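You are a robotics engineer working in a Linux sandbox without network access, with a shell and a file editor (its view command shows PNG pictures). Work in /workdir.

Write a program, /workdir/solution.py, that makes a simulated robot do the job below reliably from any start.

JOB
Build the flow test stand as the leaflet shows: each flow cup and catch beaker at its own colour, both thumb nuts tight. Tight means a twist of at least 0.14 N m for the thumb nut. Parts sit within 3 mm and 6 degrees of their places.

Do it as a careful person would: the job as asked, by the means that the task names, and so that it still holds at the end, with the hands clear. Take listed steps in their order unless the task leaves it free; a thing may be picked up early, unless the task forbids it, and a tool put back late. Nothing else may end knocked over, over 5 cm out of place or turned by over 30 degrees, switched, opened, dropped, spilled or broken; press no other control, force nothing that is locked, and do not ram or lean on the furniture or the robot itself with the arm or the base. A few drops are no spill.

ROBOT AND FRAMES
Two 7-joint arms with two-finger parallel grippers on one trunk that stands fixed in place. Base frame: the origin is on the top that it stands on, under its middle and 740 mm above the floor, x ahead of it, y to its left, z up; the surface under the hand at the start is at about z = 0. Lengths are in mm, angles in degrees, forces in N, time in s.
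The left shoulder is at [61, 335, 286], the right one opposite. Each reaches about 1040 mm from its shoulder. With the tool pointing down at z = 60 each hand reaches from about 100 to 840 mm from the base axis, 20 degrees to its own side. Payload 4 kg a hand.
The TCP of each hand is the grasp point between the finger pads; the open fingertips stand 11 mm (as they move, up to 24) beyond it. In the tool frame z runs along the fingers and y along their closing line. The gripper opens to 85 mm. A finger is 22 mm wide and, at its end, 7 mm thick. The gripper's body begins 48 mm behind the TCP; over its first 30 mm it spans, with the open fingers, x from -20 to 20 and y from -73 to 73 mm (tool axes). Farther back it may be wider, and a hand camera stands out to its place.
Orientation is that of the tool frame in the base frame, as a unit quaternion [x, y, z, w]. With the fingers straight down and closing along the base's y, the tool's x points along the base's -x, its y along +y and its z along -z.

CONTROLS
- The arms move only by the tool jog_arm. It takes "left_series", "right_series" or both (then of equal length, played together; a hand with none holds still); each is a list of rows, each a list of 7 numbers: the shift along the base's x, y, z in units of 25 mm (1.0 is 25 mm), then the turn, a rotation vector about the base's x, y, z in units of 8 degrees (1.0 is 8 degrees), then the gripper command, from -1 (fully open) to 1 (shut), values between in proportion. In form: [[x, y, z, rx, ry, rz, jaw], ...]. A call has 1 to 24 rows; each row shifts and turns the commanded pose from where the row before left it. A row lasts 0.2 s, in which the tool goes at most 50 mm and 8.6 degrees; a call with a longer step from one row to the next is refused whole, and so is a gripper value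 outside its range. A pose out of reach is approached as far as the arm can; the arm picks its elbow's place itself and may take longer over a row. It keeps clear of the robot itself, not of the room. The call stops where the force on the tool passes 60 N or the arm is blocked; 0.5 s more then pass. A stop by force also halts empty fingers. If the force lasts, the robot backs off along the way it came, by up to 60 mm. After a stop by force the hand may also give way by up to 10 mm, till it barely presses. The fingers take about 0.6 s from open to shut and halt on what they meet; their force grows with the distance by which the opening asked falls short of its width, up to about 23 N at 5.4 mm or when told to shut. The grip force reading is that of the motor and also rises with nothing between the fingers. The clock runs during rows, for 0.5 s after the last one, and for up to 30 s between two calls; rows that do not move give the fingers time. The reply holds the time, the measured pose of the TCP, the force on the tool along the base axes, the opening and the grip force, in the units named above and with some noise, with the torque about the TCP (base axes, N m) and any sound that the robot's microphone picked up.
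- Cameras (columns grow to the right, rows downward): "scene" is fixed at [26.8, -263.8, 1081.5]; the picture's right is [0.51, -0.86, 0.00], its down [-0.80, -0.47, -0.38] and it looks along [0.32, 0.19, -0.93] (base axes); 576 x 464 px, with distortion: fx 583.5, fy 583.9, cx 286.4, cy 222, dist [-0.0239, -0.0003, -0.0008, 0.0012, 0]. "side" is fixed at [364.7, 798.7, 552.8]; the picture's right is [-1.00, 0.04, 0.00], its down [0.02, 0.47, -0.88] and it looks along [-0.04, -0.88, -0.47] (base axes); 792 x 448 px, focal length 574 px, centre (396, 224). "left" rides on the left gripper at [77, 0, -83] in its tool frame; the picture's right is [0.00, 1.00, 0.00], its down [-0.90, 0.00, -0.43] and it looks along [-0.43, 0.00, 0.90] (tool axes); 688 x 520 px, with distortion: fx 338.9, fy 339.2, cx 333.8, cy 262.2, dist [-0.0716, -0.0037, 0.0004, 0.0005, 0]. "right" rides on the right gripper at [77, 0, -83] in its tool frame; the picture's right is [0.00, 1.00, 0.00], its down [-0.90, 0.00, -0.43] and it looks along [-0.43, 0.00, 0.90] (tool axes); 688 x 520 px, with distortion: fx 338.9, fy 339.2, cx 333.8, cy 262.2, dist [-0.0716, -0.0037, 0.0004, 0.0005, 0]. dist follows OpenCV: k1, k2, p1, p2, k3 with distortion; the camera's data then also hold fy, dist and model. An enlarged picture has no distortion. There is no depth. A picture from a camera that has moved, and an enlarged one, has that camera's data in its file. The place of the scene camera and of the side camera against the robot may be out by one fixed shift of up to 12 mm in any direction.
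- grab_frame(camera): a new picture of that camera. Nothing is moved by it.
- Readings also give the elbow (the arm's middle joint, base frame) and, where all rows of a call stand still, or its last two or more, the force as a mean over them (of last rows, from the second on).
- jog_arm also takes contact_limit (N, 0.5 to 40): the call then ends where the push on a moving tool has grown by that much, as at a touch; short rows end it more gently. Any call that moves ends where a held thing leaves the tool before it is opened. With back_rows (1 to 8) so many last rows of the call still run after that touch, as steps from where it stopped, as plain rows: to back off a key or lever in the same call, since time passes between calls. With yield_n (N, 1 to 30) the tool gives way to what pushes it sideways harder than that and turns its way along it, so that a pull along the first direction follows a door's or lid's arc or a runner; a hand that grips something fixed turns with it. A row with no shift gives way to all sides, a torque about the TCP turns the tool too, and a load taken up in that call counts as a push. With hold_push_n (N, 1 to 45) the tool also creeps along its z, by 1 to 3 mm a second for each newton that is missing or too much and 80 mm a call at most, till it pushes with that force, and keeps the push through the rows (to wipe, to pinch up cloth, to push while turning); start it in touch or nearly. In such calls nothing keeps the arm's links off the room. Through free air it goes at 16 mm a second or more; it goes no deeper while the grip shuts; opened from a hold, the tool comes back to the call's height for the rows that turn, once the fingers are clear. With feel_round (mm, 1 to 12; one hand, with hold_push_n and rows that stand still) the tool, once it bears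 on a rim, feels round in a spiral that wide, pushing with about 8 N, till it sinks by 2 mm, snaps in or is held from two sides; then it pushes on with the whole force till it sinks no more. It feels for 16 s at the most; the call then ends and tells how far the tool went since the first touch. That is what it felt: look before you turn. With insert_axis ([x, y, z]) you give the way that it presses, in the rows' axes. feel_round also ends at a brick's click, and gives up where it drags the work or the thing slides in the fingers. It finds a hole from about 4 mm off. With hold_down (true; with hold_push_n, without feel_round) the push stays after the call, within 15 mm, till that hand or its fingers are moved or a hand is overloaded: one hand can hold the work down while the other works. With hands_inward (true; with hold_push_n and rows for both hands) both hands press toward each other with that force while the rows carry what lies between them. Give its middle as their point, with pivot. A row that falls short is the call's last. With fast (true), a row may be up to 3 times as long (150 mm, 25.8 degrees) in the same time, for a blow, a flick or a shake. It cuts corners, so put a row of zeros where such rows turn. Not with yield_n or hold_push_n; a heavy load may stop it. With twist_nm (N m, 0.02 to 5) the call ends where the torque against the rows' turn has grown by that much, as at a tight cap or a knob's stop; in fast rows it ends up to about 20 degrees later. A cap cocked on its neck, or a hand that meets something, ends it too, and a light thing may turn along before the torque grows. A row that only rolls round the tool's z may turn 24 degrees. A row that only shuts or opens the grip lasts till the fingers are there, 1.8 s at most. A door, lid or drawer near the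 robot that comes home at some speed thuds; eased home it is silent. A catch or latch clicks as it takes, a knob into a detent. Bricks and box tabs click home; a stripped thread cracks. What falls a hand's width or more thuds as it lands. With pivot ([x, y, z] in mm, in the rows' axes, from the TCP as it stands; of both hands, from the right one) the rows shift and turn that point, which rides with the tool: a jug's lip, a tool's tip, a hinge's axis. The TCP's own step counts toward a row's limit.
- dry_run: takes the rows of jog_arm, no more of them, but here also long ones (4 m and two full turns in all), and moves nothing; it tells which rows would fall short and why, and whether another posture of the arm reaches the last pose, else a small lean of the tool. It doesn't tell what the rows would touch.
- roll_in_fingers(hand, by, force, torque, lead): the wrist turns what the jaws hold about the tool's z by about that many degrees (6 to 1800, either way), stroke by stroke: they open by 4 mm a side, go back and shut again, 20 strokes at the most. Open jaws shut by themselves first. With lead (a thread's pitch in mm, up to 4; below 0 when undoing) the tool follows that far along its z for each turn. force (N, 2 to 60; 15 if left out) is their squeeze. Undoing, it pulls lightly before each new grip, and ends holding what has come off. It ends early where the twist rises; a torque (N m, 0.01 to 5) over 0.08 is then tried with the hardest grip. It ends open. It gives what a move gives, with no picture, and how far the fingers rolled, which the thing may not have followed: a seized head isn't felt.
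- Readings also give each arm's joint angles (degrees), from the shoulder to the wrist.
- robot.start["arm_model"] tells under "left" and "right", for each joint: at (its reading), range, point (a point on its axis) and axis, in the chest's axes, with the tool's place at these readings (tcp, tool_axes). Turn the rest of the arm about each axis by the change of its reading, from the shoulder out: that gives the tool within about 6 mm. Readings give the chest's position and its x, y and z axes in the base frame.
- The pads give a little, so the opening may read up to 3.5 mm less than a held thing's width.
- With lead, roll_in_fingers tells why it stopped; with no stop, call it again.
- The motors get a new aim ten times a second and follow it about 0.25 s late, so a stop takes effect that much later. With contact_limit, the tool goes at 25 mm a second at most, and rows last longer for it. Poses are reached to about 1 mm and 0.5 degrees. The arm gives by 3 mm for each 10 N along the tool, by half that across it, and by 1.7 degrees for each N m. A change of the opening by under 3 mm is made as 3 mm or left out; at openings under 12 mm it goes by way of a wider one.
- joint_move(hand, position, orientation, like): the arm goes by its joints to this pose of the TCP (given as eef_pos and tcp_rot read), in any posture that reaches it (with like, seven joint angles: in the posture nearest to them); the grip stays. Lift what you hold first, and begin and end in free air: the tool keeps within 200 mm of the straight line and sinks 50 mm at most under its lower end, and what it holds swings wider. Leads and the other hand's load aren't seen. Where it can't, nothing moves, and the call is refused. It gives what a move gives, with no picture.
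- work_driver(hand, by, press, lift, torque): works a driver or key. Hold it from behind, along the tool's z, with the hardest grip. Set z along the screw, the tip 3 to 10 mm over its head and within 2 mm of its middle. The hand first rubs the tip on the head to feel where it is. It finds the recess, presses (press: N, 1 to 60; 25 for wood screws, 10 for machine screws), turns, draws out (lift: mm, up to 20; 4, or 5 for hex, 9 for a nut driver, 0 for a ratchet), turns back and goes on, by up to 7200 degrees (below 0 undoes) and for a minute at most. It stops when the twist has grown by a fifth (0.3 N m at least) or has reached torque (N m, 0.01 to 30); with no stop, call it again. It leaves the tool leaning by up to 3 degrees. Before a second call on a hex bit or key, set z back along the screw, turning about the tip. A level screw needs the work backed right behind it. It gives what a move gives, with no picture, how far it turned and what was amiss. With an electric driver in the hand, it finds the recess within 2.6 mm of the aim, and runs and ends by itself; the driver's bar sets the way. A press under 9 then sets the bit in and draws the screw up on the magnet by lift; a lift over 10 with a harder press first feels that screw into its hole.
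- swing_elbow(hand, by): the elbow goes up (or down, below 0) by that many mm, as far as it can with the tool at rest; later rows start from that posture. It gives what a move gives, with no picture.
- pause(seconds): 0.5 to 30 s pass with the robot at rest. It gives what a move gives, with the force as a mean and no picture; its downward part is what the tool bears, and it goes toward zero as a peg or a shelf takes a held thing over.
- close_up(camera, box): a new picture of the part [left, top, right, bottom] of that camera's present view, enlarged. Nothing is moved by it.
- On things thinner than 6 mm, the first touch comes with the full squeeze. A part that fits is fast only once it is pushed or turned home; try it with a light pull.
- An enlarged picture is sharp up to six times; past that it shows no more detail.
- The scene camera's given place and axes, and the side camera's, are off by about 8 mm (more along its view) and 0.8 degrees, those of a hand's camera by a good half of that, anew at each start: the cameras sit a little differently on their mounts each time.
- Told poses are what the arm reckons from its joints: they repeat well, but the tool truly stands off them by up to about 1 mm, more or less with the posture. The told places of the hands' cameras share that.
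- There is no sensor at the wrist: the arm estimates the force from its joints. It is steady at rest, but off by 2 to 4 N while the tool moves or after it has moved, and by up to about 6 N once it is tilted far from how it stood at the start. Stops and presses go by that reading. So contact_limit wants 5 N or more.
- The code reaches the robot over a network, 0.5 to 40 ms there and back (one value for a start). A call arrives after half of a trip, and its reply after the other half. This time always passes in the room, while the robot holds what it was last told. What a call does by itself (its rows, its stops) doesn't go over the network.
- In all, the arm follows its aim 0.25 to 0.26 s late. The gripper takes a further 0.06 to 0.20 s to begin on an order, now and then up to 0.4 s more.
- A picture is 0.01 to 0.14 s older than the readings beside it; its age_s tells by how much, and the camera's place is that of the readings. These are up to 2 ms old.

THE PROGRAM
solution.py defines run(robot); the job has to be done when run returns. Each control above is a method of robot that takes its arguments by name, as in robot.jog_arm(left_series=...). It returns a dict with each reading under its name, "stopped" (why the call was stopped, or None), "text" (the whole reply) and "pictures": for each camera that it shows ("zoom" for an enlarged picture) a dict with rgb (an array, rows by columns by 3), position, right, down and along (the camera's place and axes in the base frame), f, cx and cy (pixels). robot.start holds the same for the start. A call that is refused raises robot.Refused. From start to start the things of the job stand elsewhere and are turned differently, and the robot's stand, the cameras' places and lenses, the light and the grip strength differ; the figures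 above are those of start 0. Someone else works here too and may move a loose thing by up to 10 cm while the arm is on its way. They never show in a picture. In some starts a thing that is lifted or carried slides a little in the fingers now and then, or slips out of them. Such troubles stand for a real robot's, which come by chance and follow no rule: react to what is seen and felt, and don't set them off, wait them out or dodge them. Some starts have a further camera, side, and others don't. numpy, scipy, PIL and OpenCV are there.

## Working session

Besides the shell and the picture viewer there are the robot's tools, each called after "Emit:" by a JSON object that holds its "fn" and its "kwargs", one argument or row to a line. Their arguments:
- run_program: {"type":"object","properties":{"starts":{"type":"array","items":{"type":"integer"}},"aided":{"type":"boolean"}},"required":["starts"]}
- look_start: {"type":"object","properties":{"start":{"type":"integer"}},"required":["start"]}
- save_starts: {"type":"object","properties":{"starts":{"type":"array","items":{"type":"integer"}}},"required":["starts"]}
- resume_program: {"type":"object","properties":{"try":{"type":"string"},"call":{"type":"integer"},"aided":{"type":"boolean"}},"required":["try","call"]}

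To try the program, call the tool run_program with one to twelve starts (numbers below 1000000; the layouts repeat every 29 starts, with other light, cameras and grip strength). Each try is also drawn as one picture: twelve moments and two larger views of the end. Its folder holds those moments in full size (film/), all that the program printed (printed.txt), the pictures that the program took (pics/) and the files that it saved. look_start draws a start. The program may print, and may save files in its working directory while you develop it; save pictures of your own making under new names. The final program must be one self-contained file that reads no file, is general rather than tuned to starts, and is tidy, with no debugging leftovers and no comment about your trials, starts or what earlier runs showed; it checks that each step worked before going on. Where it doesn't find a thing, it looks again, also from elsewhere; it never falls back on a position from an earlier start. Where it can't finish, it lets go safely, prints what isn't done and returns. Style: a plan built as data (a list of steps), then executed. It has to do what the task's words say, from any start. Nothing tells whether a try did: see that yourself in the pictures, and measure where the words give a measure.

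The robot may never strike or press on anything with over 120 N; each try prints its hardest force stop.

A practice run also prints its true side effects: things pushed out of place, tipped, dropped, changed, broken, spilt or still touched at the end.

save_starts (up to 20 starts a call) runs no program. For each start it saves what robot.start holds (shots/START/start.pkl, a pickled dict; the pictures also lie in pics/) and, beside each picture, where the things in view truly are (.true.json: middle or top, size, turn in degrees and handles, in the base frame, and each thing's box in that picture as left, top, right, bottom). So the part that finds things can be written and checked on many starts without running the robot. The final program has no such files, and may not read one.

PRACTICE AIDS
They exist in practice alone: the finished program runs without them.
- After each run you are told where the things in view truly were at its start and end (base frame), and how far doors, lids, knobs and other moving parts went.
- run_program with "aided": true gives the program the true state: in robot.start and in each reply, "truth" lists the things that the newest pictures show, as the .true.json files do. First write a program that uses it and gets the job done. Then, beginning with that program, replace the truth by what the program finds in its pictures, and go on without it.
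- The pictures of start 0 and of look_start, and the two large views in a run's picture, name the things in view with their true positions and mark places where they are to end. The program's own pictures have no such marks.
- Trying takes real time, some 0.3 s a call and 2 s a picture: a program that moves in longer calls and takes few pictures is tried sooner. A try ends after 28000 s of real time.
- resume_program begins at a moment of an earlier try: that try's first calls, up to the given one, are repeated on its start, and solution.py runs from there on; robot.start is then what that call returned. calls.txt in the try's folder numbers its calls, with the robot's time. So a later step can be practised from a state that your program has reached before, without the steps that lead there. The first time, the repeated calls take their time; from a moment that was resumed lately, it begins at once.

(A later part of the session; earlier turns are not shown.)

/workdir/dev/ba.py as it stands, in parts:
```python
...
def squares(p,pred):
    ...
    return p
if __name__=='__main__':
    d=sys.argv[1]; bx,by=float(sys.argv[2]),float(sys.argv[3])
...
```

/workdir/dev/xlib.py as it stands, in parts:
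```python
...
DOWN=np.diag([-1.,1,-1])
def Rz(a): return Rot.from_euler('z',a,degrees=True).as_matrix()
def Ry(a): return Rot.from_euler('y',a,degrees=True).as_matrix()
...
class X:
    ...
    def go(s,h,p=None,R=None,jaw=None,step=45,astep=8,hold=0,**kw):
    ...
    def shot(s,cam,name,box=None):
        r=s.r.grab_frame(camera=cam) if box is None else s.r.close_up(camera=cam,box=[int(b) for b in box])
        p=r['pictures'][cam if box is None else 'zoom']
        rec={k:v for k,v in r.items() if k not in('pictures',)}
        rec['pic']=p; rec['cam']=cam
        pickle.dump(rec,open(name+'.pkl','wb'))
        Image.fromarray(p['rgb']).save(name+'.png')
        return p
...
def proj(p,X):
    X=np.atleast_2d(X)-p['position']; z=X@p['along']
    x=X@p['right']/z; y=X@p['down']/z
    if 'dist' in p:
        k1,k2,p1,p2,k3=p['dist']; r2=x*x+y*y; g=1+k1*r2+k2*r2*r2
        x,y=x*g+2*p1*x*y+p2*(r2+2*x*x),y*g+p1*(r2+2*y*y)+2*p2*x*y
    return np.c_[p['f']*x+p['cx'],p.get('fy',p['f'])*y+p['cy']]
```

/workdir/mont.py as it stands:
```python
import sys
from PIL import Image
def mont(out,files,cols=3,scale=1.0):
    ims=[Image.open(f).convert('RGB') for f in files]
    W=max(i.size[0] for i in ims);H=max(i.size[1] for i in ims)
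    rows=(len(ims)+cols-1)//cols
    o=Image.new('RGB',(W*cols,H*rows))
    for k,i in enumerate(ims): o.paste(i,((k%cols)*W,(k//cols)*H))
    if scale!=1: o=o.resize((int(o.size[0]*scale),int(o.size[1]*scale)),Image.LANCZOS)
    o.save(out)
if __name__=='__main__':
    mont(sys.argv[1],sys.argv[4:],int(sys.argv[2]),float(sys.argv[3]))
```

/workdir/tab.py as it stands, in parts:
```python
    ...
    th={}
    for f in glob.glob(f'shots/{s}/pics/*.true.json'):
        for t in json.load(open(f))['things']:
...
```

```bash
cd /workdir; cat > dev/ba2.py <<'E'
import sys; sys.path.insert(0,'dev')
from ba import *
d='runs/004_start6'
for k in range(10):
    a=pickle.load(open(f'{d}/b{k:02d}.pkl','rb')); b=pickle.load(open(f'{d}/bz{k:02d}.pkl','rb'))
    pa,pb=a['pic'],b['pic']
    if k==0: print(a['text'],a['taken'],b['text'])
    pred=np.array([[[299+i*15,-89+y+j*15,22] for i,j in((1,1),(1,-1),(-1,-1),(-1,1))] for y in(87,29,-29,-87)],float)
    oa,ob=squares(pa,pred),squares(pb,pred)
    print(k,np.round(pb['position']-pa['position'],2),pb['f'],pb['cx'],pb['cy'],pa['age_s'],pb['age_s'],pb['rgb'].shape)
    for i in oa:
        if i in ob:
            c=ob[i]; ray=pb['along']+((c[:,:1]-pb['cx'])*pb['right']+(c[:,1:]-pb['cy'])*pb['down'])/pb['f']
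            e=proj(pa,pb['position']+ray*220)-oa[i]
            print('    ',np.round(oa[i].mean(0)),np.round(np.median(e,0),2))
E
python3 dev/ba2.py
```

```text
taken  1.43 times; it has an f, cx and cy of its own
0 [ 0.  -0.5  0.6] 484.8 324.9 415.4 0.027 0.046 (516, 688, 3)
     [381. 191.] [ 0.28 -0.12]
     [299. 191.] [ 0.23 -0.1 ]
     [218. 192.] [ 0.4  -0.01]
1 [0.1 0.  0.3] 484.8 324.9 415.4 0.036 0.045 (516, 688, 3)
     [392. 224.] [-0.5  -0.18]
     [310. 168.] [ 0.06 -0.03]
     [219. 105.] [ 0.17 -0.12]
2 [0.1 0.1 0.2] 484.8 324.9 415.4 0.057 0.053 (516, 688, 3)
     [463. 104.] [0.3  0.55]
     [370. 168.] [0.31 0.45]
     [287. 225.] [0.44 0.42]
3 [-0.1 -0.2  0.4] 484.8 324.9 415.4 0.032 0.028 (516, 688, 3)
     [412. 101.] [0.49 0.82]
     [275. 101.] [0.86 0.6 ]
4 [ 0.   0.  -0.4] 484.8 324.9 415.4 0.041 0.047 (516, 688, 3)
     [373. 187.] [0.05 0.32]
     [304. 189.] [ 0.41 -1.37]
     [237. 188.] [0.22 0.35]
5 [ 0.  -0.9  0.7] 484.8 324.9 415.4 0.036 0.052 (516, 688, 3)
     [378. 186.] [-0.15  0.01]
     [292. 185.] [-0.09  0.38]
     [207. 185.] [-0.12  0.46]
6 [0.  0.  0.1] 484.8 324.9 415.4 0.043 0.036 (516, 688, 3)
     [392. 222.] [0.65 0.43]
     [305. 161.] [0.33 0.13]
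     [207.  93.] [0.47 0.2 ]
7 [0.  0.1 0. ] 484.8 324.9 415.4 0.05 0.043 (516, 688, 3)
     [469.  89.] [0.19 0.34]
     [369. 157.] [0.33 0.35]
     [281. 217.] [0.29 0.25]
8 [ 0.  -0.1  0.1] 484.8 324.9 415.4 0.042 0.025 (516, 688, 3)
     [410.  88.] [-0.48  0.25]
     [263.  87.] [-0.09  0.12]
9 [ 0.3 -0.5 -0.2] 484.8 324.9 415.4 0.052 0.045 (516, 688, 3)
     [371. 182.] [0.03 0.4 ]
     [300. 182.] [-0.   -0.57]
     [229. 180.] [0.22 0.42]
```

```bash
cd /workdir; cat >> dev/xlib.py <<'E'
CAM_P=np.array([77.,0,-83]); CAM_R=np.c_[[0,1,0],[-.9028,0,-.43],[-.43,0,.9028]]
def view_pose(T,az,el,D,roll=0):
    """camera looks at T from distance D; heading az, el degrees off straight down"""
    Rc=Rz(az)@Ry(-el)@Rz(roll)@np.c_[[0,1,0],[1,0,0],[0,0,-1]]
    R=Rc@CAM_R.T; pc=np.array(T,float)-Rc[:,2]*D
    return pc-R@CAM_P,R
def look(x,h,name,T,az,el,D,size,roll=0,high=True,up=0):
    p,R=view_pose(np.array(T,float)-np.array([0,0,0]),az,el,D,roll)
    p=p+R@CAM_R[:,1]*up
    x.go(h,p,R,hold=3)
    pic=x.shot(h,name+'_f')
    c=proj(pic,np.array(T,float))[0]; w=size/D*339/2
    x.shot(h,name,[max(0,c[0]-w),max(0,c[1]-w*.75),min(688,c[0]+w),min(520,c[1]+w*.75)])
E
cat > dev/e2.py <<'E'
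def run(robot):
    x=X(robot)
    x.go('right',[420,-480,330],DOWN)
    k=0
    for h in ('left','right'):
        for (p,yaw,pitch) in [([330,-90,140],0,10),([320,-60,100],60,0),([320,-120,100],-60,0),([350,-90,120],0,-20),([400,-90,200],0,25),([350,-90,80],0,25)]:
            x.go(h,p,Rz(yaw)@Ry(pitch)@DOWN,hold=4)
            x.shot(h,f'b{k:02d}'); k+=1
        if h=='left':
            look(x,h,'sock_top',[345,50,30],0,0,190,100)
            look(x,h,'sock_side',[345,50,30],0,45,190,100)
            look(x,h,'slot_top',[390,0,30],0,0,190,80)
            look(x,h,'slot_side',[390,0,30],0,45,190,80)
            look(x,h,'ring_top',[340,0,25],0,0,190,80)
            look(x,h,'ring_side',[340,0,25],0,45,190,80)
            look(x,h,'bring_top',[280,55,25],0,0,200,80)
            look(x,h,'bridge_top',[493,20,27],0,0,200,130)
            look(x,h,'bridge_side',[493,20,27],0,40,220,130)
            x.go(h,[400,250,200])
            look(x,h,'pl_top',[442,253,24],0,0,200,100)
            look(x,h,'cup_top',[411,145,67],0,0,190,80)
            look(x,h,'cup_side',[335,145,40],0,55,220,100)
            look(x,h,'timer_side',[540,240,40],0,55,260,140)
            look(x,h,'level_side',[245,262,12],0,25,210,100)
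            x.go(h,[400,300,300],DOWN)
        else:
            x.go(h,[400,-250,250],DOWN)
            look(x,h,'beaker_top',[335,-325,51],0,0,200,80)
            look(x,h,'beaker_side',[335,-325,30],-45,50,250,80)
            look(x,h,'nut_top',[262,-425,18],0,0,210,130)
            look(x,h,'nut_side',[262,-425,18],-45,45,230,130)
            look(x,h,'plate_side',[373,-480,44],-90,50,260,260)
            look(x,h,'leg_top',[401,-604,16],-47,0,210,180)
            look(x,h,'leg_side',[401,-604,16],-47,35,210,180)
    x.go('right',[400,-400,300],DOWN)
    x.go('left',[380,150,220],DOWN)
    look(x,'right','grip_x',[380,150,300],90,70,420,420)
    x.go('left',[380,150,220],Rz(-90)@DOWN)
    for j in (-1,-.5,0,.5,1):
        x.go('left',jaw=j,hold=5)
        x.shot('right',f'grip_y{j}',[220,170,450,345])
        x.shot('left',f'own{j}')
    x.shot('right','grip_yf')
E
cat dev/xlib.py dev/e2.py > solution.py
```

```text
(no output)
```

Emit:
{"fn": "run_program", "kwargs": {
  "starts": [6]
}}

```text
start 6: the program ran to its end; ended at 132 s after 113 calls; force stops 0; side effects: none; picture: runs/005_start6/film.png
truly, at the start (base frame, mm): stand leg middle [618.0, -398.0, 8.0], turned -79.0 degrees; stand leg middle [401.0, -604.0, 8.0], turned 133.0 degrees; cup bridge middle [493.0, -90.0, 23.0], turned -90.0 degrees; catch beaker middle [436.0, -314.0, 30.0], turned -65.0 degrees; flow cup middle [335.0, 145.0, 39.0], turned -90.0 degrees; cup plunger middle [247.0, 142.0, 49.0], turned 13.0 degrees; catch beaker middle [276.0, -298.0, 30.0], turned 100.0 degrees; flow cup middle [487.0, 145.0, 39.0], turned -90.0 degrees; cup plunger middle [335.0, 257.0, 24.0], turned -130.0 degrees; catch beaker middle [507.0, -338.0, 30.0], turned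 -137.0 degrees; flow cup middle [170.0, 159.0, 28.0], turned 113.0 degrees; cup plunger middle [442.0, 253.0, 24.0], turned -122.0 degrees; catch beaker middle [335.0, -325.0, 30.0], turned -90.0 degrees; flow cup middle [411.0, 145.0, 39.0], turned -90.0 degrees; cup plunger middle [522.0, 340.0, 24.0], turned -41.0 degrees; ruled plate middle [373.0, -480.0, 44.0], turned 0.0 degrees
truly, at the end (base frame, mm): stand leg middle [618.0, -398.0, 8.0], turned -79.0 degrees; stand leg middle [401.0, -604.0, 8.0], turned 133.0 degrees; cup bridge middle [493.0, -90.0, 23.0], turned -90.0 degrees; catch beaker middle [436.0, -314.0, 30.0], turned -65.0 degrees; flow cup middle [335.0, 145.0, 39.0], turned -90.0 degrees; cup plunger middle [247.0, 142.0, 49.0], turned 13.0 degrees; catch beaker middle [276.0, -298.0, 30.0], turned 100.0 degrees; flow cup middle [487.0, 145.0, 39.0], turned -90.0 degrees; cup plunger middle [335.0, 257.0, 24.0], turned -130.0 degrees; catch beaker middle [507.0, -338.0, 30.0], turned -137.0 degrees; flow cup middle [170.0, 159.0, 28.0], turned 113.0 degrees; cup plunger middle [442.0, 253.0, 24.0], turned -122.0 degrees; catch beaker middle [335.0, -325.0, 30.0], turned -90.0 degrees; flow cup middle [411.0, 145.0, 39.0], turned -90.0 degrees; cup plunger middle [522.0, 340.0, 24.0], turned -41.0 degrees; ruled plate middle [373.0, -480.0, 44.0], turned 0.0 degrees
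 0.3 -0.8] [ 0.14 -0.17  0.09] q [-37.7, 50.4, -65.5, 102.4, 33.4, 81.7, 139.4] t 88.8 F [0.1, 2.8, -0.4] w 85.2
right go [ 273.5 -263.5  147.2] err [ 0.2 -0.2  0.9] [-0.02 -0.07  0.12] q [8.0, 11.1, -49.1, 143.4, 47.9, 46.2, 39.1] t 93.4 F [1.0, 1.0, 0.6] w 85.2
right go [ 295.8 -425.   120. ] err [-0.3 -0.3  0.2] [-0.25  0.3  -0.06] q [-54.8, 46.3, -62.8, 114.9, 37.6, 75.6, 150.0] t 97.4 F [-0.2, 2.4, 0.3] w 85.2
right go [ 217.9 -380.9  128.2] err [ 28.4 -15.9  -2.2] [ 6.11 14.98 15.08] q [-79.5, 24.6, -85.6, 144.9, 47.6, 43.0, 106.9] t 100.1 F [-0.7, 1.7, 0.0] w 85.2
right go [ 373.  -385.3  167.6] err [-0.6  0.   0.2] [-0.2  -0.08  0.02] q [-25.0, 24.4, -49.6, 122.4, 47.2, 63.1, 35.9] t 103.3 F [-0.7, 1.9, 0.1] w 85.2
STOPPED stopped in row 8 (right hand): the arm was blocked (upper arm on something outside); the commanded pose is now the measured one
right go [ 424.1 -628.7  118. ] err [-15.4  67.6  18. ] [-14.43  -5.85 -11.81] q [-68.0, 48.8, -60.0, 93.7, 38.0, 73.6, 118.9] t 106.9 F [-0.7, 0.3, -1.6] w 85.2
right go [ 380.  -581.5  118.9] err [-0.3  0.1 -0.3] [-0.03  0.16 -0.07] q [-78.9, 38.9, -61.9, 117.9, 56.0, 46.6, 117.0] t 109.4 F [2.4, 1.7, -0.3] w 85.2
right go [ 400. -400.  300.] err [ 0.2 -0.7 -0.4] [ 0.   -0.34  0.  ] q [-71.1, 32.5, -92.2, 99.8, 32.9, 82.6, 154.1] t 111.6 F [-0.1, 1.7, -0.9] w 85.2
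left go [380. 150. 220.] err [-0.4 -1.  -0.3] [ 0.   -0.11 -0.11] q [-16.6, 26.1, -63.8, 106.7, 26.2, 63.6, 123.1] t 113.1 F [-0.7, 2.7, -0.1] w 85.2
right go [ 380.  -131.6  438.5] err [0.9 0.5 0.8] [-0.36  0.03 -0.07] q [-27.5, 73.6, -150.1, 96.3, 57.6, 98.7, 175.3] t 116.8 F [2.6, 0.9, -0.8] w 85.2
left go [380. 150. 220.] err [ 0.4 -1.1  0. ] [-0.49 -0.   -0.  ] q [-18.5, 62.8, -107.7, 106.5, 58.7, 97.0, 175.6] t 120.2 F [-2.4, 0.5, 0.7] w 85.2
left go [380.4 148.9 220. ] err [-0.3  0.1  0. ] [0.32 0.   0.08] q [-18.4, 62.6, -107.5, 106.5, 58.7, 97.0, 175.5] t 121.9 F [-2.0, 1.1, 0.1] w 85.2
left go [380.1 149.  220. ] err [0. 0. 0.] [0. 0. 0.] q [-18.4, 62.6, -107.5, 106.5, 58.7, 97.0, 175.5] t 124.3 F [-2.0, 0.9, 0.2] w 64.5
left go [380.1 149.  220. ] err [0. 0. 0.] [0. 0. 0.] q [-18.4, 62.6, -107.5, 106.5, 58.7, 97.0, 175.5] t 126.8 F [-1.9, 1.1, 0.0] w 42.3
left go [380.1 149.  220. ] err [0.1 0.4 0. ] [0. 0. 0.] q [-18.5, 62.6, -107.5, 106.5, 58.6, 97.0, 175.5] t 129.4 F [-0.6, 0.8, 0.5] w 21.3
left go [380.2 149.4 220. ] err [0.1 0.4 0. ] [0. 0. 0.] q [-18.5, 62.6, -107.5, 106.5, 58.6, 97.0, 175.5] t 131.8 F [-0.6, 0.7, 0.5] w 0.0
```

```bash
cd /workdir; d=$(ls -d runs/* | tail -1); echo $d; cut -c1-75 $d/printed.txt | tail -42; mkdir -p $d/x; for f in $d/b[a-z]*; do mv $f $d/x/; done; python3 dev/ba.py $d 344 -90; mv $d/x/* $d/
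```

```text
runs/005_start6
left go [400. -90. 200.] err [ 0.1  0.3 -0.6] [ 0.02 -0.18  0.11] q [26.5, 
left go [350. -90.  80.] err [-0.1  0.   0.3] [0.   0.07 0.  ] q [25.8, 60.
left go [378.8  50.  112. ] err [-0.4 -0.3 -0.4] [ 0.25 -0.06  0.06] q [8.2
left go [311.   50.  111.9] err [ 0.5 -0.7  0.3] [ 0.06  0.19 -0.34] q [51.
left go [423.8   0.  112. ] err [-0.7  0.7 -0.8] [-0.22 -0.29  0.05] q [15.
left go [356.    0.  111.9] err [ 0.  -0.4  0.3] [0.05 0.19 0.36] q [50.7, 
left go [373.8   0.  107. ] err [ 0.8  0.5 -0.1] [-0.    0.07  0.  ] q [15.
left go [306.    0.  106.9] err [-0.3 -0.   0.3] [-0.13  0.08  0.09] q [61.
left go [313.8  55.  117. ] err [ 0.8  0.4 -0.5] [-0.08 -0.29 -0.34] q [10.
left go [526.8  20.  119. ] err [-0.4 -0.1 -0.4] [0.03 0.19 0.11] q [17.1, 
left go [446.9  20.  134.5] err [ 0.2 -0.9  0.6] [-0.26 -0.06  0.2 ] q [28.
left go [400. 250. 200.] err [ 0.   0.9 -0.2] [-0.11 -0.11 -0.01] q [-14.5,
left go [475.8 253.  116. ] err [-0.   0.  -0.1] [ 0.06  0.19 -0.25] q [-6.
left go [444.8 145.  149. ] err [-0.3 -0.6 -0.1] [ 0.06  0.19 -0.25] q [3.7
left go [262.7 145.  131.9] err [13.7  0.2  2. ] [-0.2   3.99  0.3 ] q [46.
left go [434.9 240.  154.9] err [-0.1  0.6 -0.2] [ 0.14 -0.01 -0.08] q [5.0
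left go [232.6 262.  118.7] err [ 0.1 -0.8  0.5] [-0.    0.33 -0.23] q [-35
left go [400. 300. 300.] err [ 0.8  1.  -1. ] [-0.11  0.23  0.23] q [-53.3,
right go [330. -90. 140.] err [-0.2  0.  -0.5] [-0.23 -0.13  0.02] q [-3.6,
right go [320. -60. 100.] err [-0.7 -0.2  0.6] [-0.17  0.3   0.26] q [2.3, 
right go [ 320. -120.  100.] err [-0.4  0.9  0.4] [-0.27 -0.24 -0.26] q [8.
right go [350. -90. 120.] err [-0.7  0.  -0.3] [-0.09  0.08 -0.13] q [19.0,
right go [400. -90. 200.] err [ 0.3 -0.6  0.2] [ 0.29  0.07 -0.3 ] q [-4.4,
right go [350. -90.  80.] err [ 0.1  0.1 -0.3] [-0.04  0.18  0.36] q [-3.1,
right go [ 400. -250.  250.] err [0.8 0.5 0.6] [-0.11  0.11 -0.34] q [-42.1
right go [ 368.8 -325.   143. ] err [-0.8  0.3 -0.8] [ 0.14 -0.17  0.09] q 
right go [ 273.5 -263.5  147.2] err [ 0.2 -0.2  0.9] [-0.02 -0.07  0.12] q 
right go [ 295.8 -425.   120. ] err [-0.3 -0.3  0.2] [-0.25  0.3  -0.06] q 
right go [ 217.9 -380.9  128.2] err [ 28.4 -15.9  -2.2] [ 6.11 14.98 15.08]
right go [ 373.  -385.3  167.6] err [-0.6  0.   0.2] [-0.2  -0.08  0.02] q 
STOPPED stopped in row 8 (right hand): the arm was blocked (upper arm on so
right go [ 424.1 -628.7  118. ] err [-15.4  67.6  18. ] [-14.43  -5.85 -11.
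right go [ 380.  -581.5  118.9] err [-0.3  0.1 -0.3] [-0.03  0.16 -0.07] q 
right go [ 400. -400.  300.] err [ 0.2 -0.7 -0.4] [ 0.   -0.34  0.  ] q [-7
left go [380. 150. 220.] err [-0.4 -1.  -0.3] [ 0.   -0.11 -0.11] q [-16.6,
right go [ 380.  -131.6  438.5] err [0.9 0.5 0.8] [-0.36  0.03 -0.07] q [-2
left go [380. 150. 220.] err [ 0.4 -1.1  0. ] [-0.49 -0.   -0.  ] q [-18.5,
left go [380.4 148.9 220. ] err [-0.3  0.1  0. ] [0.32 0.   0.08] q [-18.4,
left go [380.1 149.  220. ] err [0. 0. 0.] [0. 0. 0.] q [-18.4, 62.6, -107.
left go [380.1 149.  220. ] err [0. 0. 0.] [0. 0. 0.] q [-18.4, 62.6, -107.
left go [380.1 149.  220. ] err [0.1 0.4 0. ] [0. 0. 0.] q [-18.5, 62.6, -1
left go [380.2 149.4 220. ] err [0.1 0.4 0. ] [0. 0. 0.] q [-18.5, 62.6, -1
[1, 1, 2, 2, 1, 2, 3, 3, 3, 4, 1, 4]
[-1.72 -3.46 -4.07 -0.06 -0.4  -0.34  0.54 -2.66  8.54 -0.11 -0.37 -0.39]
[[ 315.2   14.    22.5]
 [ 314.4  -17.2   24.4]
 [ 284.9  -16.3   23.4]
 [ 285.2   13.9   22.7]
 [ 314.8  -44.9   22.7]
 [ 314.6  -74.8   22.8]
 [ 284.7  -74.6   22.8]
 [ 284.7  -44.7   23.2]
 [ 314.2 -103.    23.2]
 [ 314.2 -132.9   23.2]
 [ 284.5 -133.1   22.2]
 [ 284.4 -103.    22.6]
 [ 314.3 -161.5   22.4]
 [ 314.4 -191.8   21.9]
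 [ 284.3 -191.9   22. ]
 [ 284.3 -161.7   22. ]]
[-0.29 -0.04] [0.21 0.84]
[-1.67 -0.99] [0.26 0.08]
[ 1.61 -0.13] [0.41 0.25]
[0.1  0.87] [0.25 0.39]
[ 0.05 -0.78] [0.24 1.74]
[-0.51 -0.19] [0.34 0.19]
[ 0.13 -0.07] [0.28 0.23]
[0.4  0.36] [0.37 0.33]
[-0.71  0.11] [0.28 0.15]
[-0.04 -0.37] [0.26 0.23]
[-0.28 -1.47] [0.13 1.74]
[0.17 0.18] [0.57 0.33]
```

```bash
cd /workdir
d=runs/005_start6; grep -B1 -A1 STOPPED $d/printed.txt | cut -c1-200; ls $d/film; cd $d; python3 ../../mont.py ../../m0.png 3 0.8 sock_top.png sock_side.png slot_top.png slot_side.png ring_side.png bridge_side.png pl_top.png cup_top.png cup_side.png
```

```text
right go [ 373.  -385.3  167.6] err [-0.6  0.   0.2] [-0.2  -0.08  0.02] q [-25.0, 24.4, -49.6, 122.4, 47.2, 63.1, 35.9] t 103.3 F [-0.7, 1.9, 0.1] w 85.2
STOPPED stopped in row 8 (right hand): the arm was blocked (upper arm on something outside); the commanded pose is now the measured one
right go [ 424.1 -628.7  118. ] err [-15.4  67.6  18. ] [-14.43  -5.85 -11.81] q [-68.0, 48.8, -60.0, 93.7, 38.0, 73.6, 118.9] t 106.9 F [-0.7, 0.3, -1.6] w 85.2
00_0s.png
01_13s.png
02_26s.png
03_38s.png
04_48s.png
05_62s.png
06_67s.png
07_82s.png
08_97s.png
09_109s.png
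10_124s.png
11_132s.png
```

View /workdir/runs/005_start6/film.png

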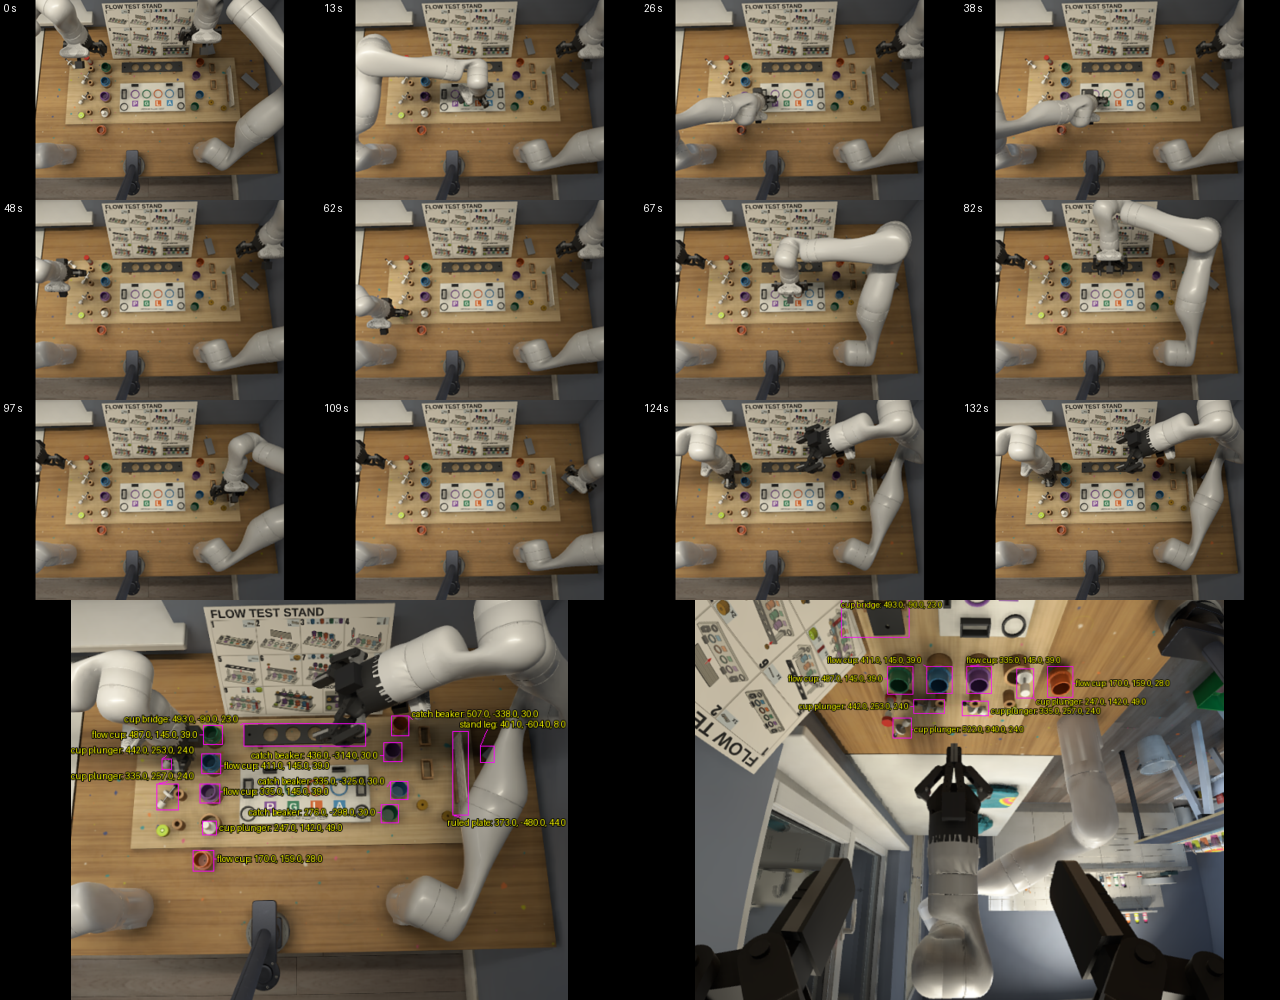

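View /workdir/m0.png

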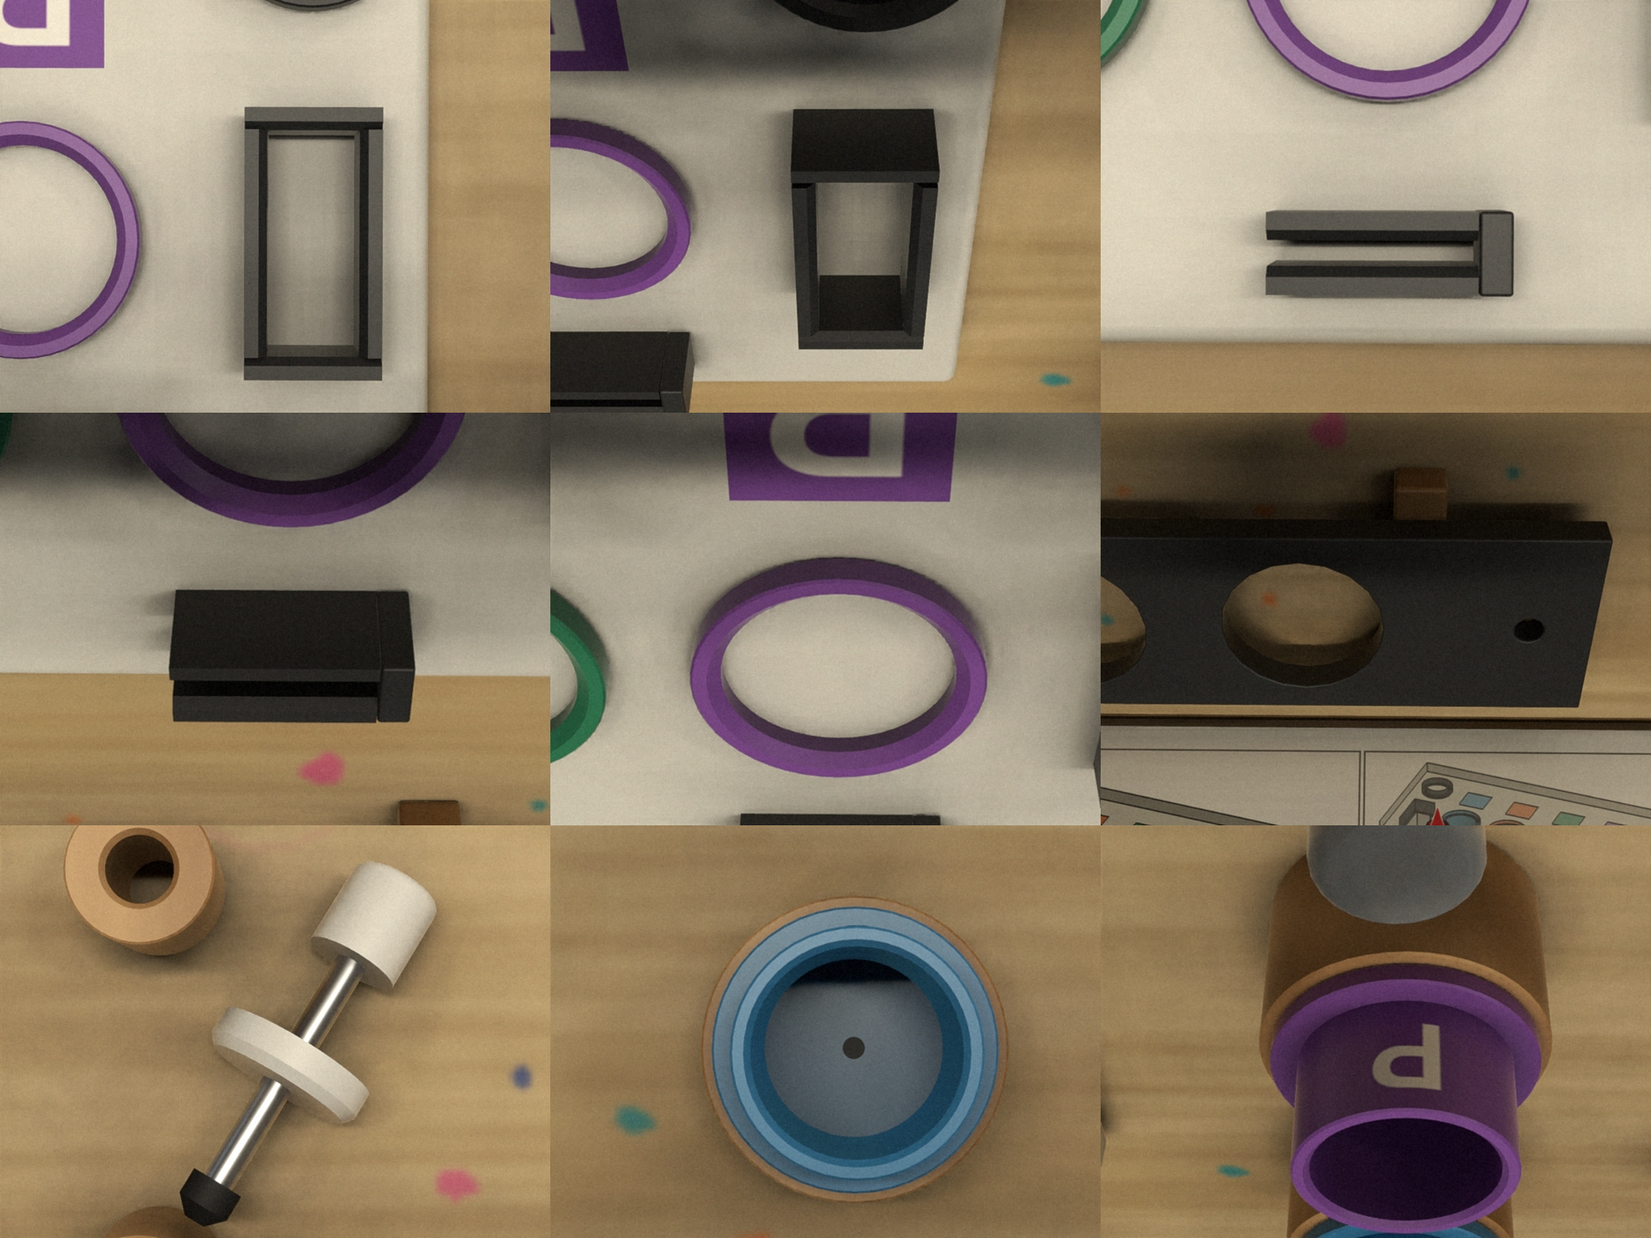

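```bash
cd /workdir; cat > dev/rect.py <<'E'
import sys; sys.path.insert(0,'dev')
from ba import *
import json
def truth(s):
    th={}
    for f in glob.glob(f'shots/{s}/pics/*.true.json'):
        for t in json.load(open(f))['things']: th[(t['name'],tuple(t['centre']))]=t
    return list(th.values())
def origin(s):
    b=[t for t in truth(s) if t['name']=='cup bridge'][0]['centre']; return np.array([b[0]-493+344,b[1],0.])
def rect(p,O,U,V,ur,vr,sc,grid,lab=1):
    u=np.arange(ur[0],ur[1],np.sign(ur[1]-ur[0])/sc); v=np.arange(vr[0],vr[1],np.sign(vr[1]-vr[0])/sc)
    P=np.array(O,float)+u[None,:,None]*np.array(U,float)+v[:,None,None]*np.array(V,float)
    uv=proj(p,P.reshape(-1,3)).reshape(len(v),len(u),2).astype(np.float32)
    im=cv2.remap(p['rgb'],uv[...,0],uv[...,1],cv2.INTER_CUBIC)
    im=(255*(im/255.)**.7).astype(np.uint8); ov=im.copy()
    for g in np.arange(-2000,2000,grid):
        if min(ur)<=g<=max(ur):
            i=int(round(abs(g-ur[0])*sc)); cv2.line(ov,(i,0),(i,len(v)),(0,255,255),1)
            if (g/grid)%lab==0: cv2.putText(im,str(g),(i+1,10),0,.33,(255,0,0)); cv2.putText(ov,str(g),(i+1,10),0,.33,(255,0,0))
        if min(vr)<=g<=max(vr):
            i=int(round(abs(g-vr[0])*sc)); cv2.line(ov,(0,i),(len(u),i),(0,255,255),1)
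            if (g/grid)%lab==0: cv2.putText(im,str(g),(0,i-1),0,.33,(255,0,0)); cv2.putText(ov,str(g),(0,i-1),0,.33,(255,0,0))
    return cv2.addWeighted(im,.7,ov,.3,0)
if __name__=='__main__':
    ims=[]
    for s in (6,7,11,15,9,3):
        d=pickle.load(open(f'shots/{s}/start.pkl','rb'))
        ims.append(rect(d['pictures']['scene'],origin(s),[0,1,0],[1,0,0],(750,-850),(600,-500),.5,100)); print(s,origin(s))
    Image.fromarray(np.vstack([np.hstack(ims[i:i+2]) for i in(0,2,4)])).save('m0.png')
E
python3 dev/rect.py
```

```text
6 [344. -90.   0.]
7 [294. -40.   0.]
11 [344.  60.   0.]
15 [ 344. -140.    0.]
9 [294. -90.   0.]
3 [344.  10.   0.]
```

View /workdir/m0.png

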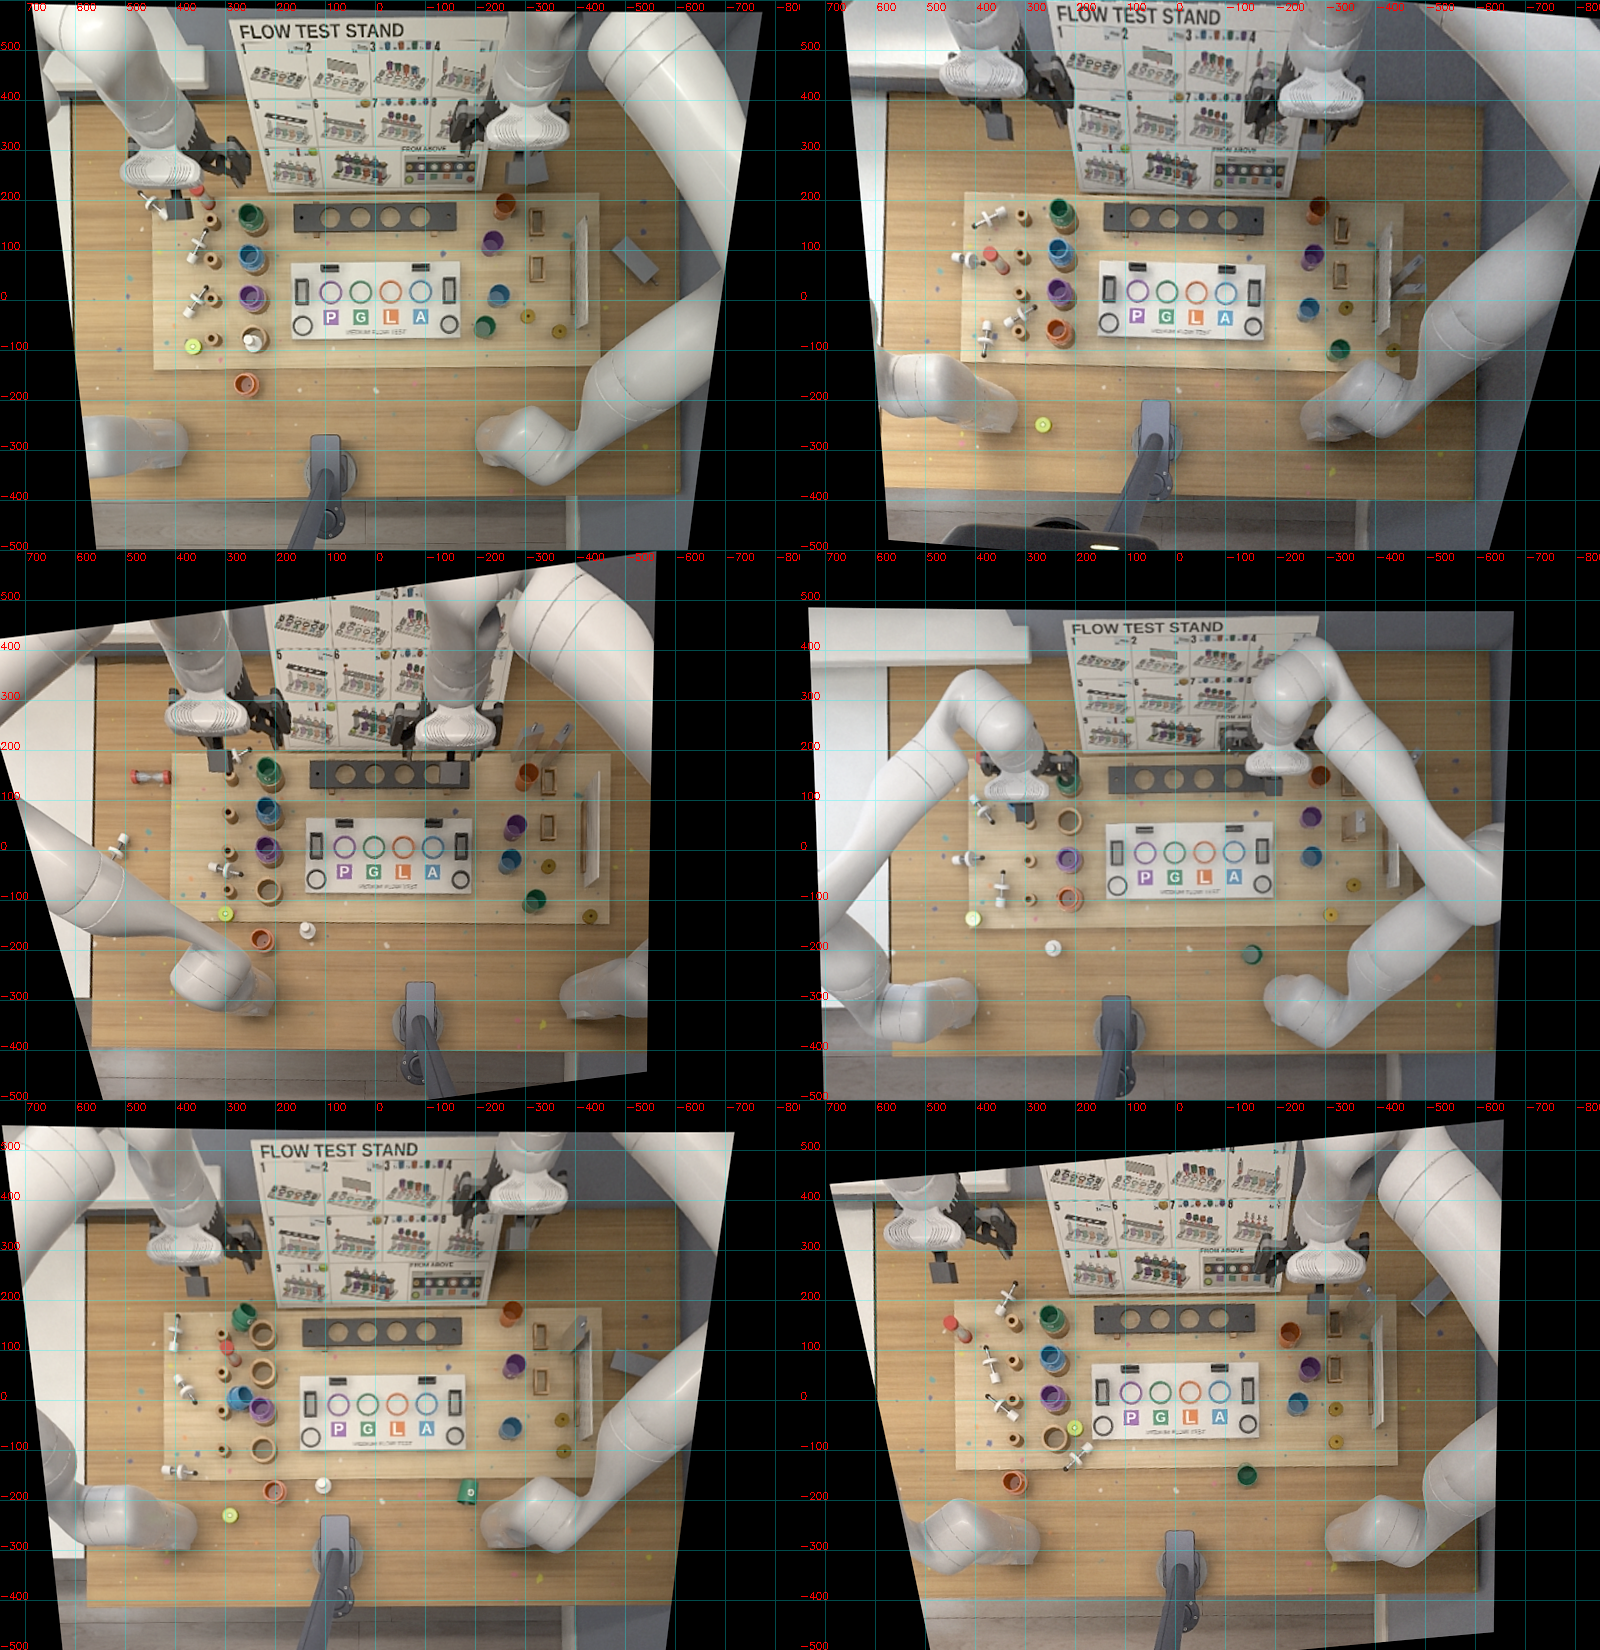

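```bash
cd /workdir
cat > dev/meas1.py <<'E'
import sys; sys.path.insert(0,'dev')
from rect import *
d='runs/005_start6/'; cal=np.load(d+'cal.npy')
def P(n):
    r=pickle.load(open(d+n+'.pkl','rb')); return fix(r,cal[:6] if r['cam']=='left' else cal[6:12])
def tri(obs):
    A=np.zeros((3,3));b=np.zeros(3)
    for n,u,v in obs:
        p=P(n); r=p['along']+((u-p['cx'])*p['right']+(v-p['cy'])*p['down'])/p['f']; r/=np.linalg.norm(r)
        M=np.eye(3)-np.outer(r,r); A+=M; b+=M@p['position']
    return np.round(np.linalg.solve(A,b)-[344,-90,0],1)
def onz(n,u,v,z):
    p=P(n); r=p['along']+((u-p['cx'])*p['right']+(v-p['cy'])*p['down'])/p['f']
    return np.round(p['position']+r*(z-p['position'][2])/r[2]-[344,-90,0],1)
if __name__=='__main__':
    def m(c,r,u,v): return (u-c*550.4)/.8,(v-r*412.8)/.8
    print('socket top corners')
    for a,b in (((245,107),(792,172)),((383,107),(939,172)),((245,380),(799,349)),((382,380),(923,349))):
        print(tri([('sock_top',*m(0,0,*a)),('sock_side',*m(1,0,*b))]))
    print('sock foot',onz('sock_side',*m(1,0,795,109),21),onz('sock_side',*m(1,0,933,109),21))
    print('sock inner',[onz('sock_top',*m(0,0,*a),36) for a in((258,122),(369,122),(258,366),(268,130),(359,130),(268,358))])
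    print('plate corner',onz('sock_side',*m(1,0,955,380),21),onz('sock_top',*m(0,0,428,200),21),onz('slot_top',*m(2,0,1400,342),21))
    print('slot')
    for a,b in (((1266,211),(170,669)),((1514,211),(415,669)),((1266,295),(174,721)),((1514,295),(410,722))):
        print(tri([('slot_top',*m(2,0,*a)),('slot_side',*m(0,1,*b))]))
    print([onz('slot_top',*m(2,0,*a),35) for a in((1300,229),(1300,241),(1300,261),(1300,277),(1480,250))])
    print('ring',[onz('ring_side',*m(1,1,*a),25) for a in((691,680),(721,675),(957,675),(987,680),(838,594),(838,577),(838,752),(838,776))])
    print('sq',[onz('ring_side',*m(1,1,*a),21) for a in((729,499),(950,501))])
    print('bridge',[onz('bridge_side',*m(2,1,*a),27) for a in((1612,541),(1578,707),(1222,622),(1384,625),(1300,564),(1300,686),(1514,630),(1544,630))])
    print('peg',[onz('bridge_side',*m(2,1,*a),9) for a in((1396,468),(1445,468))],[onz('bridge_side',*m(2,1,*a),19) for a in((1394,491),(1447,491))])
    print('cup', [onz('cup_top',*m(1,2,u,1048),z) for u,z in((703,40),(713,44),(732,67),(745,67),(752,65),(765,30),(843,20))],onz('cup_top',*m(1,2,853,1048),30))
    ims=[]
    a=np.radians(-122+90); ax=np.array([np.cos(a),np.sin(a),0])
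    u=np.array([onz('pl_top',*m(0,2,400,880),18)-onz('pl_top',*m(0,2,200,1215),30)])[0]; u[2]=0; u/=np.linalg.norm(u); print(u)
    w=np.cross([0,0,1],u); u=u*np.cos(np.radians(10))-np.array([0,0,np.sin(np.radians(10))])
    ims.append(rect(P('pl_top'),[442,253,24],u,w,(-45,45),(-22,22),9,5))
    p=P('leg_side'); a=np.radians(133); 
    ims.append(rect(p,[401,-604,16],[np.cos(a+np.pi/2),np.sin(a+np.pi/2),0],[np.cos(a),np.sin(a),0],(-67.5,67.5),(-33,33),6,5,2))
    Image.fromarray(np.hstack(ims)).save('m1.png')
E
python3 dev/meas1.py; cd runs/005_start6;  python3 ../../mont.py ../../m0.png 3 0.75 timer_side.png level_side.png beaker_side.png nut_top.png nut_side.png plate_side.png leg_side.png bring_top.png beaker_top.png
```

```text
socket top corners
[-20.4 131.3  38.4]
[-20.5 155.8  38.6]
[ 28.3 131.4  38.2]
[ 28.2 156.   38.3]
sock foot [-19.5 131.5  21. ] [-19.4 156.1  21. ]
sock inner [array([-17.9, 133.5,  36. ]), array([-18. , 153.5,  36. ]), array([ 26.2, 133.7,  36. ]), array([-16.5, 135.3,  36. ]), array([-16.6, 151.7,  36. ]), array([ 24.7, 135.5,  36. ])]
plate corner [ 63.1 166.6  21. ] [ -4.  166.4  21. ] [63.4 90.5 21. ]
slot
[43.  71.5 38.3]
[ 42.8 106.5  38.1]
[54.9 71.4 37.9]
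[ 54.7 106.7  37.9]
[array([45.6, 76. , 35. ]), array([47.3, 76. , 35. ]), array([50.2, 76. , 35. ]), array([52.5, 76. , 35. ]), array([ 48.5, 101.9,  35. ])]
ring [array([ 5. , 65.7, 25. ]), array([ 3.8, 70.5, 25. ]), array([  3.4, 106.7,  25. ]), array([  4.4, 111.4,  25. ]), array([-13.8,  88.4,  25. ]), array([-17.2,  88.4,  25. ]), array([22.4, 88.5, 25. ]), array([28.8, 88.6, 25. ])]
sq [array([-28.2,  73.2,  21. ]), array([-28.1, 103.8,  21. ])]
bridge [array([121. , 159.3,  27. ]), array([174. , 159.3,  27. ]), array([145.8,  69.2,  27. ]), array([146.3, 108.4,  27. ]), array([128.1,  89. ,  27. ]), array([167.2,  87. ,  27. ]), array([147.6, 140. ,  27. ]), array([147.5, 147.3,  27. ])]
peg [array([113.3, 110.9,   9. ]), array([113.2, 122.4,   9. ])] [array([113.3, 110.4,  19. ]), array([113.2, 122.4,  19. ])]
cup [array([ 66.1, 210.8,  40. ]), array([ 66. , 212.9,  44. ]), array([ 65.7, 217.9,  67. ]), array([ 65.7, 219.8,  67. ]), array([ 65.7, 220.7,  65. ]), array([ 66.2, 220.8,  30. ]), array([ 66.4, 234.6,  20. ])] [ 66.2 236.4  30. ]
[-0.85724922  0.51490171  0.        ]
```

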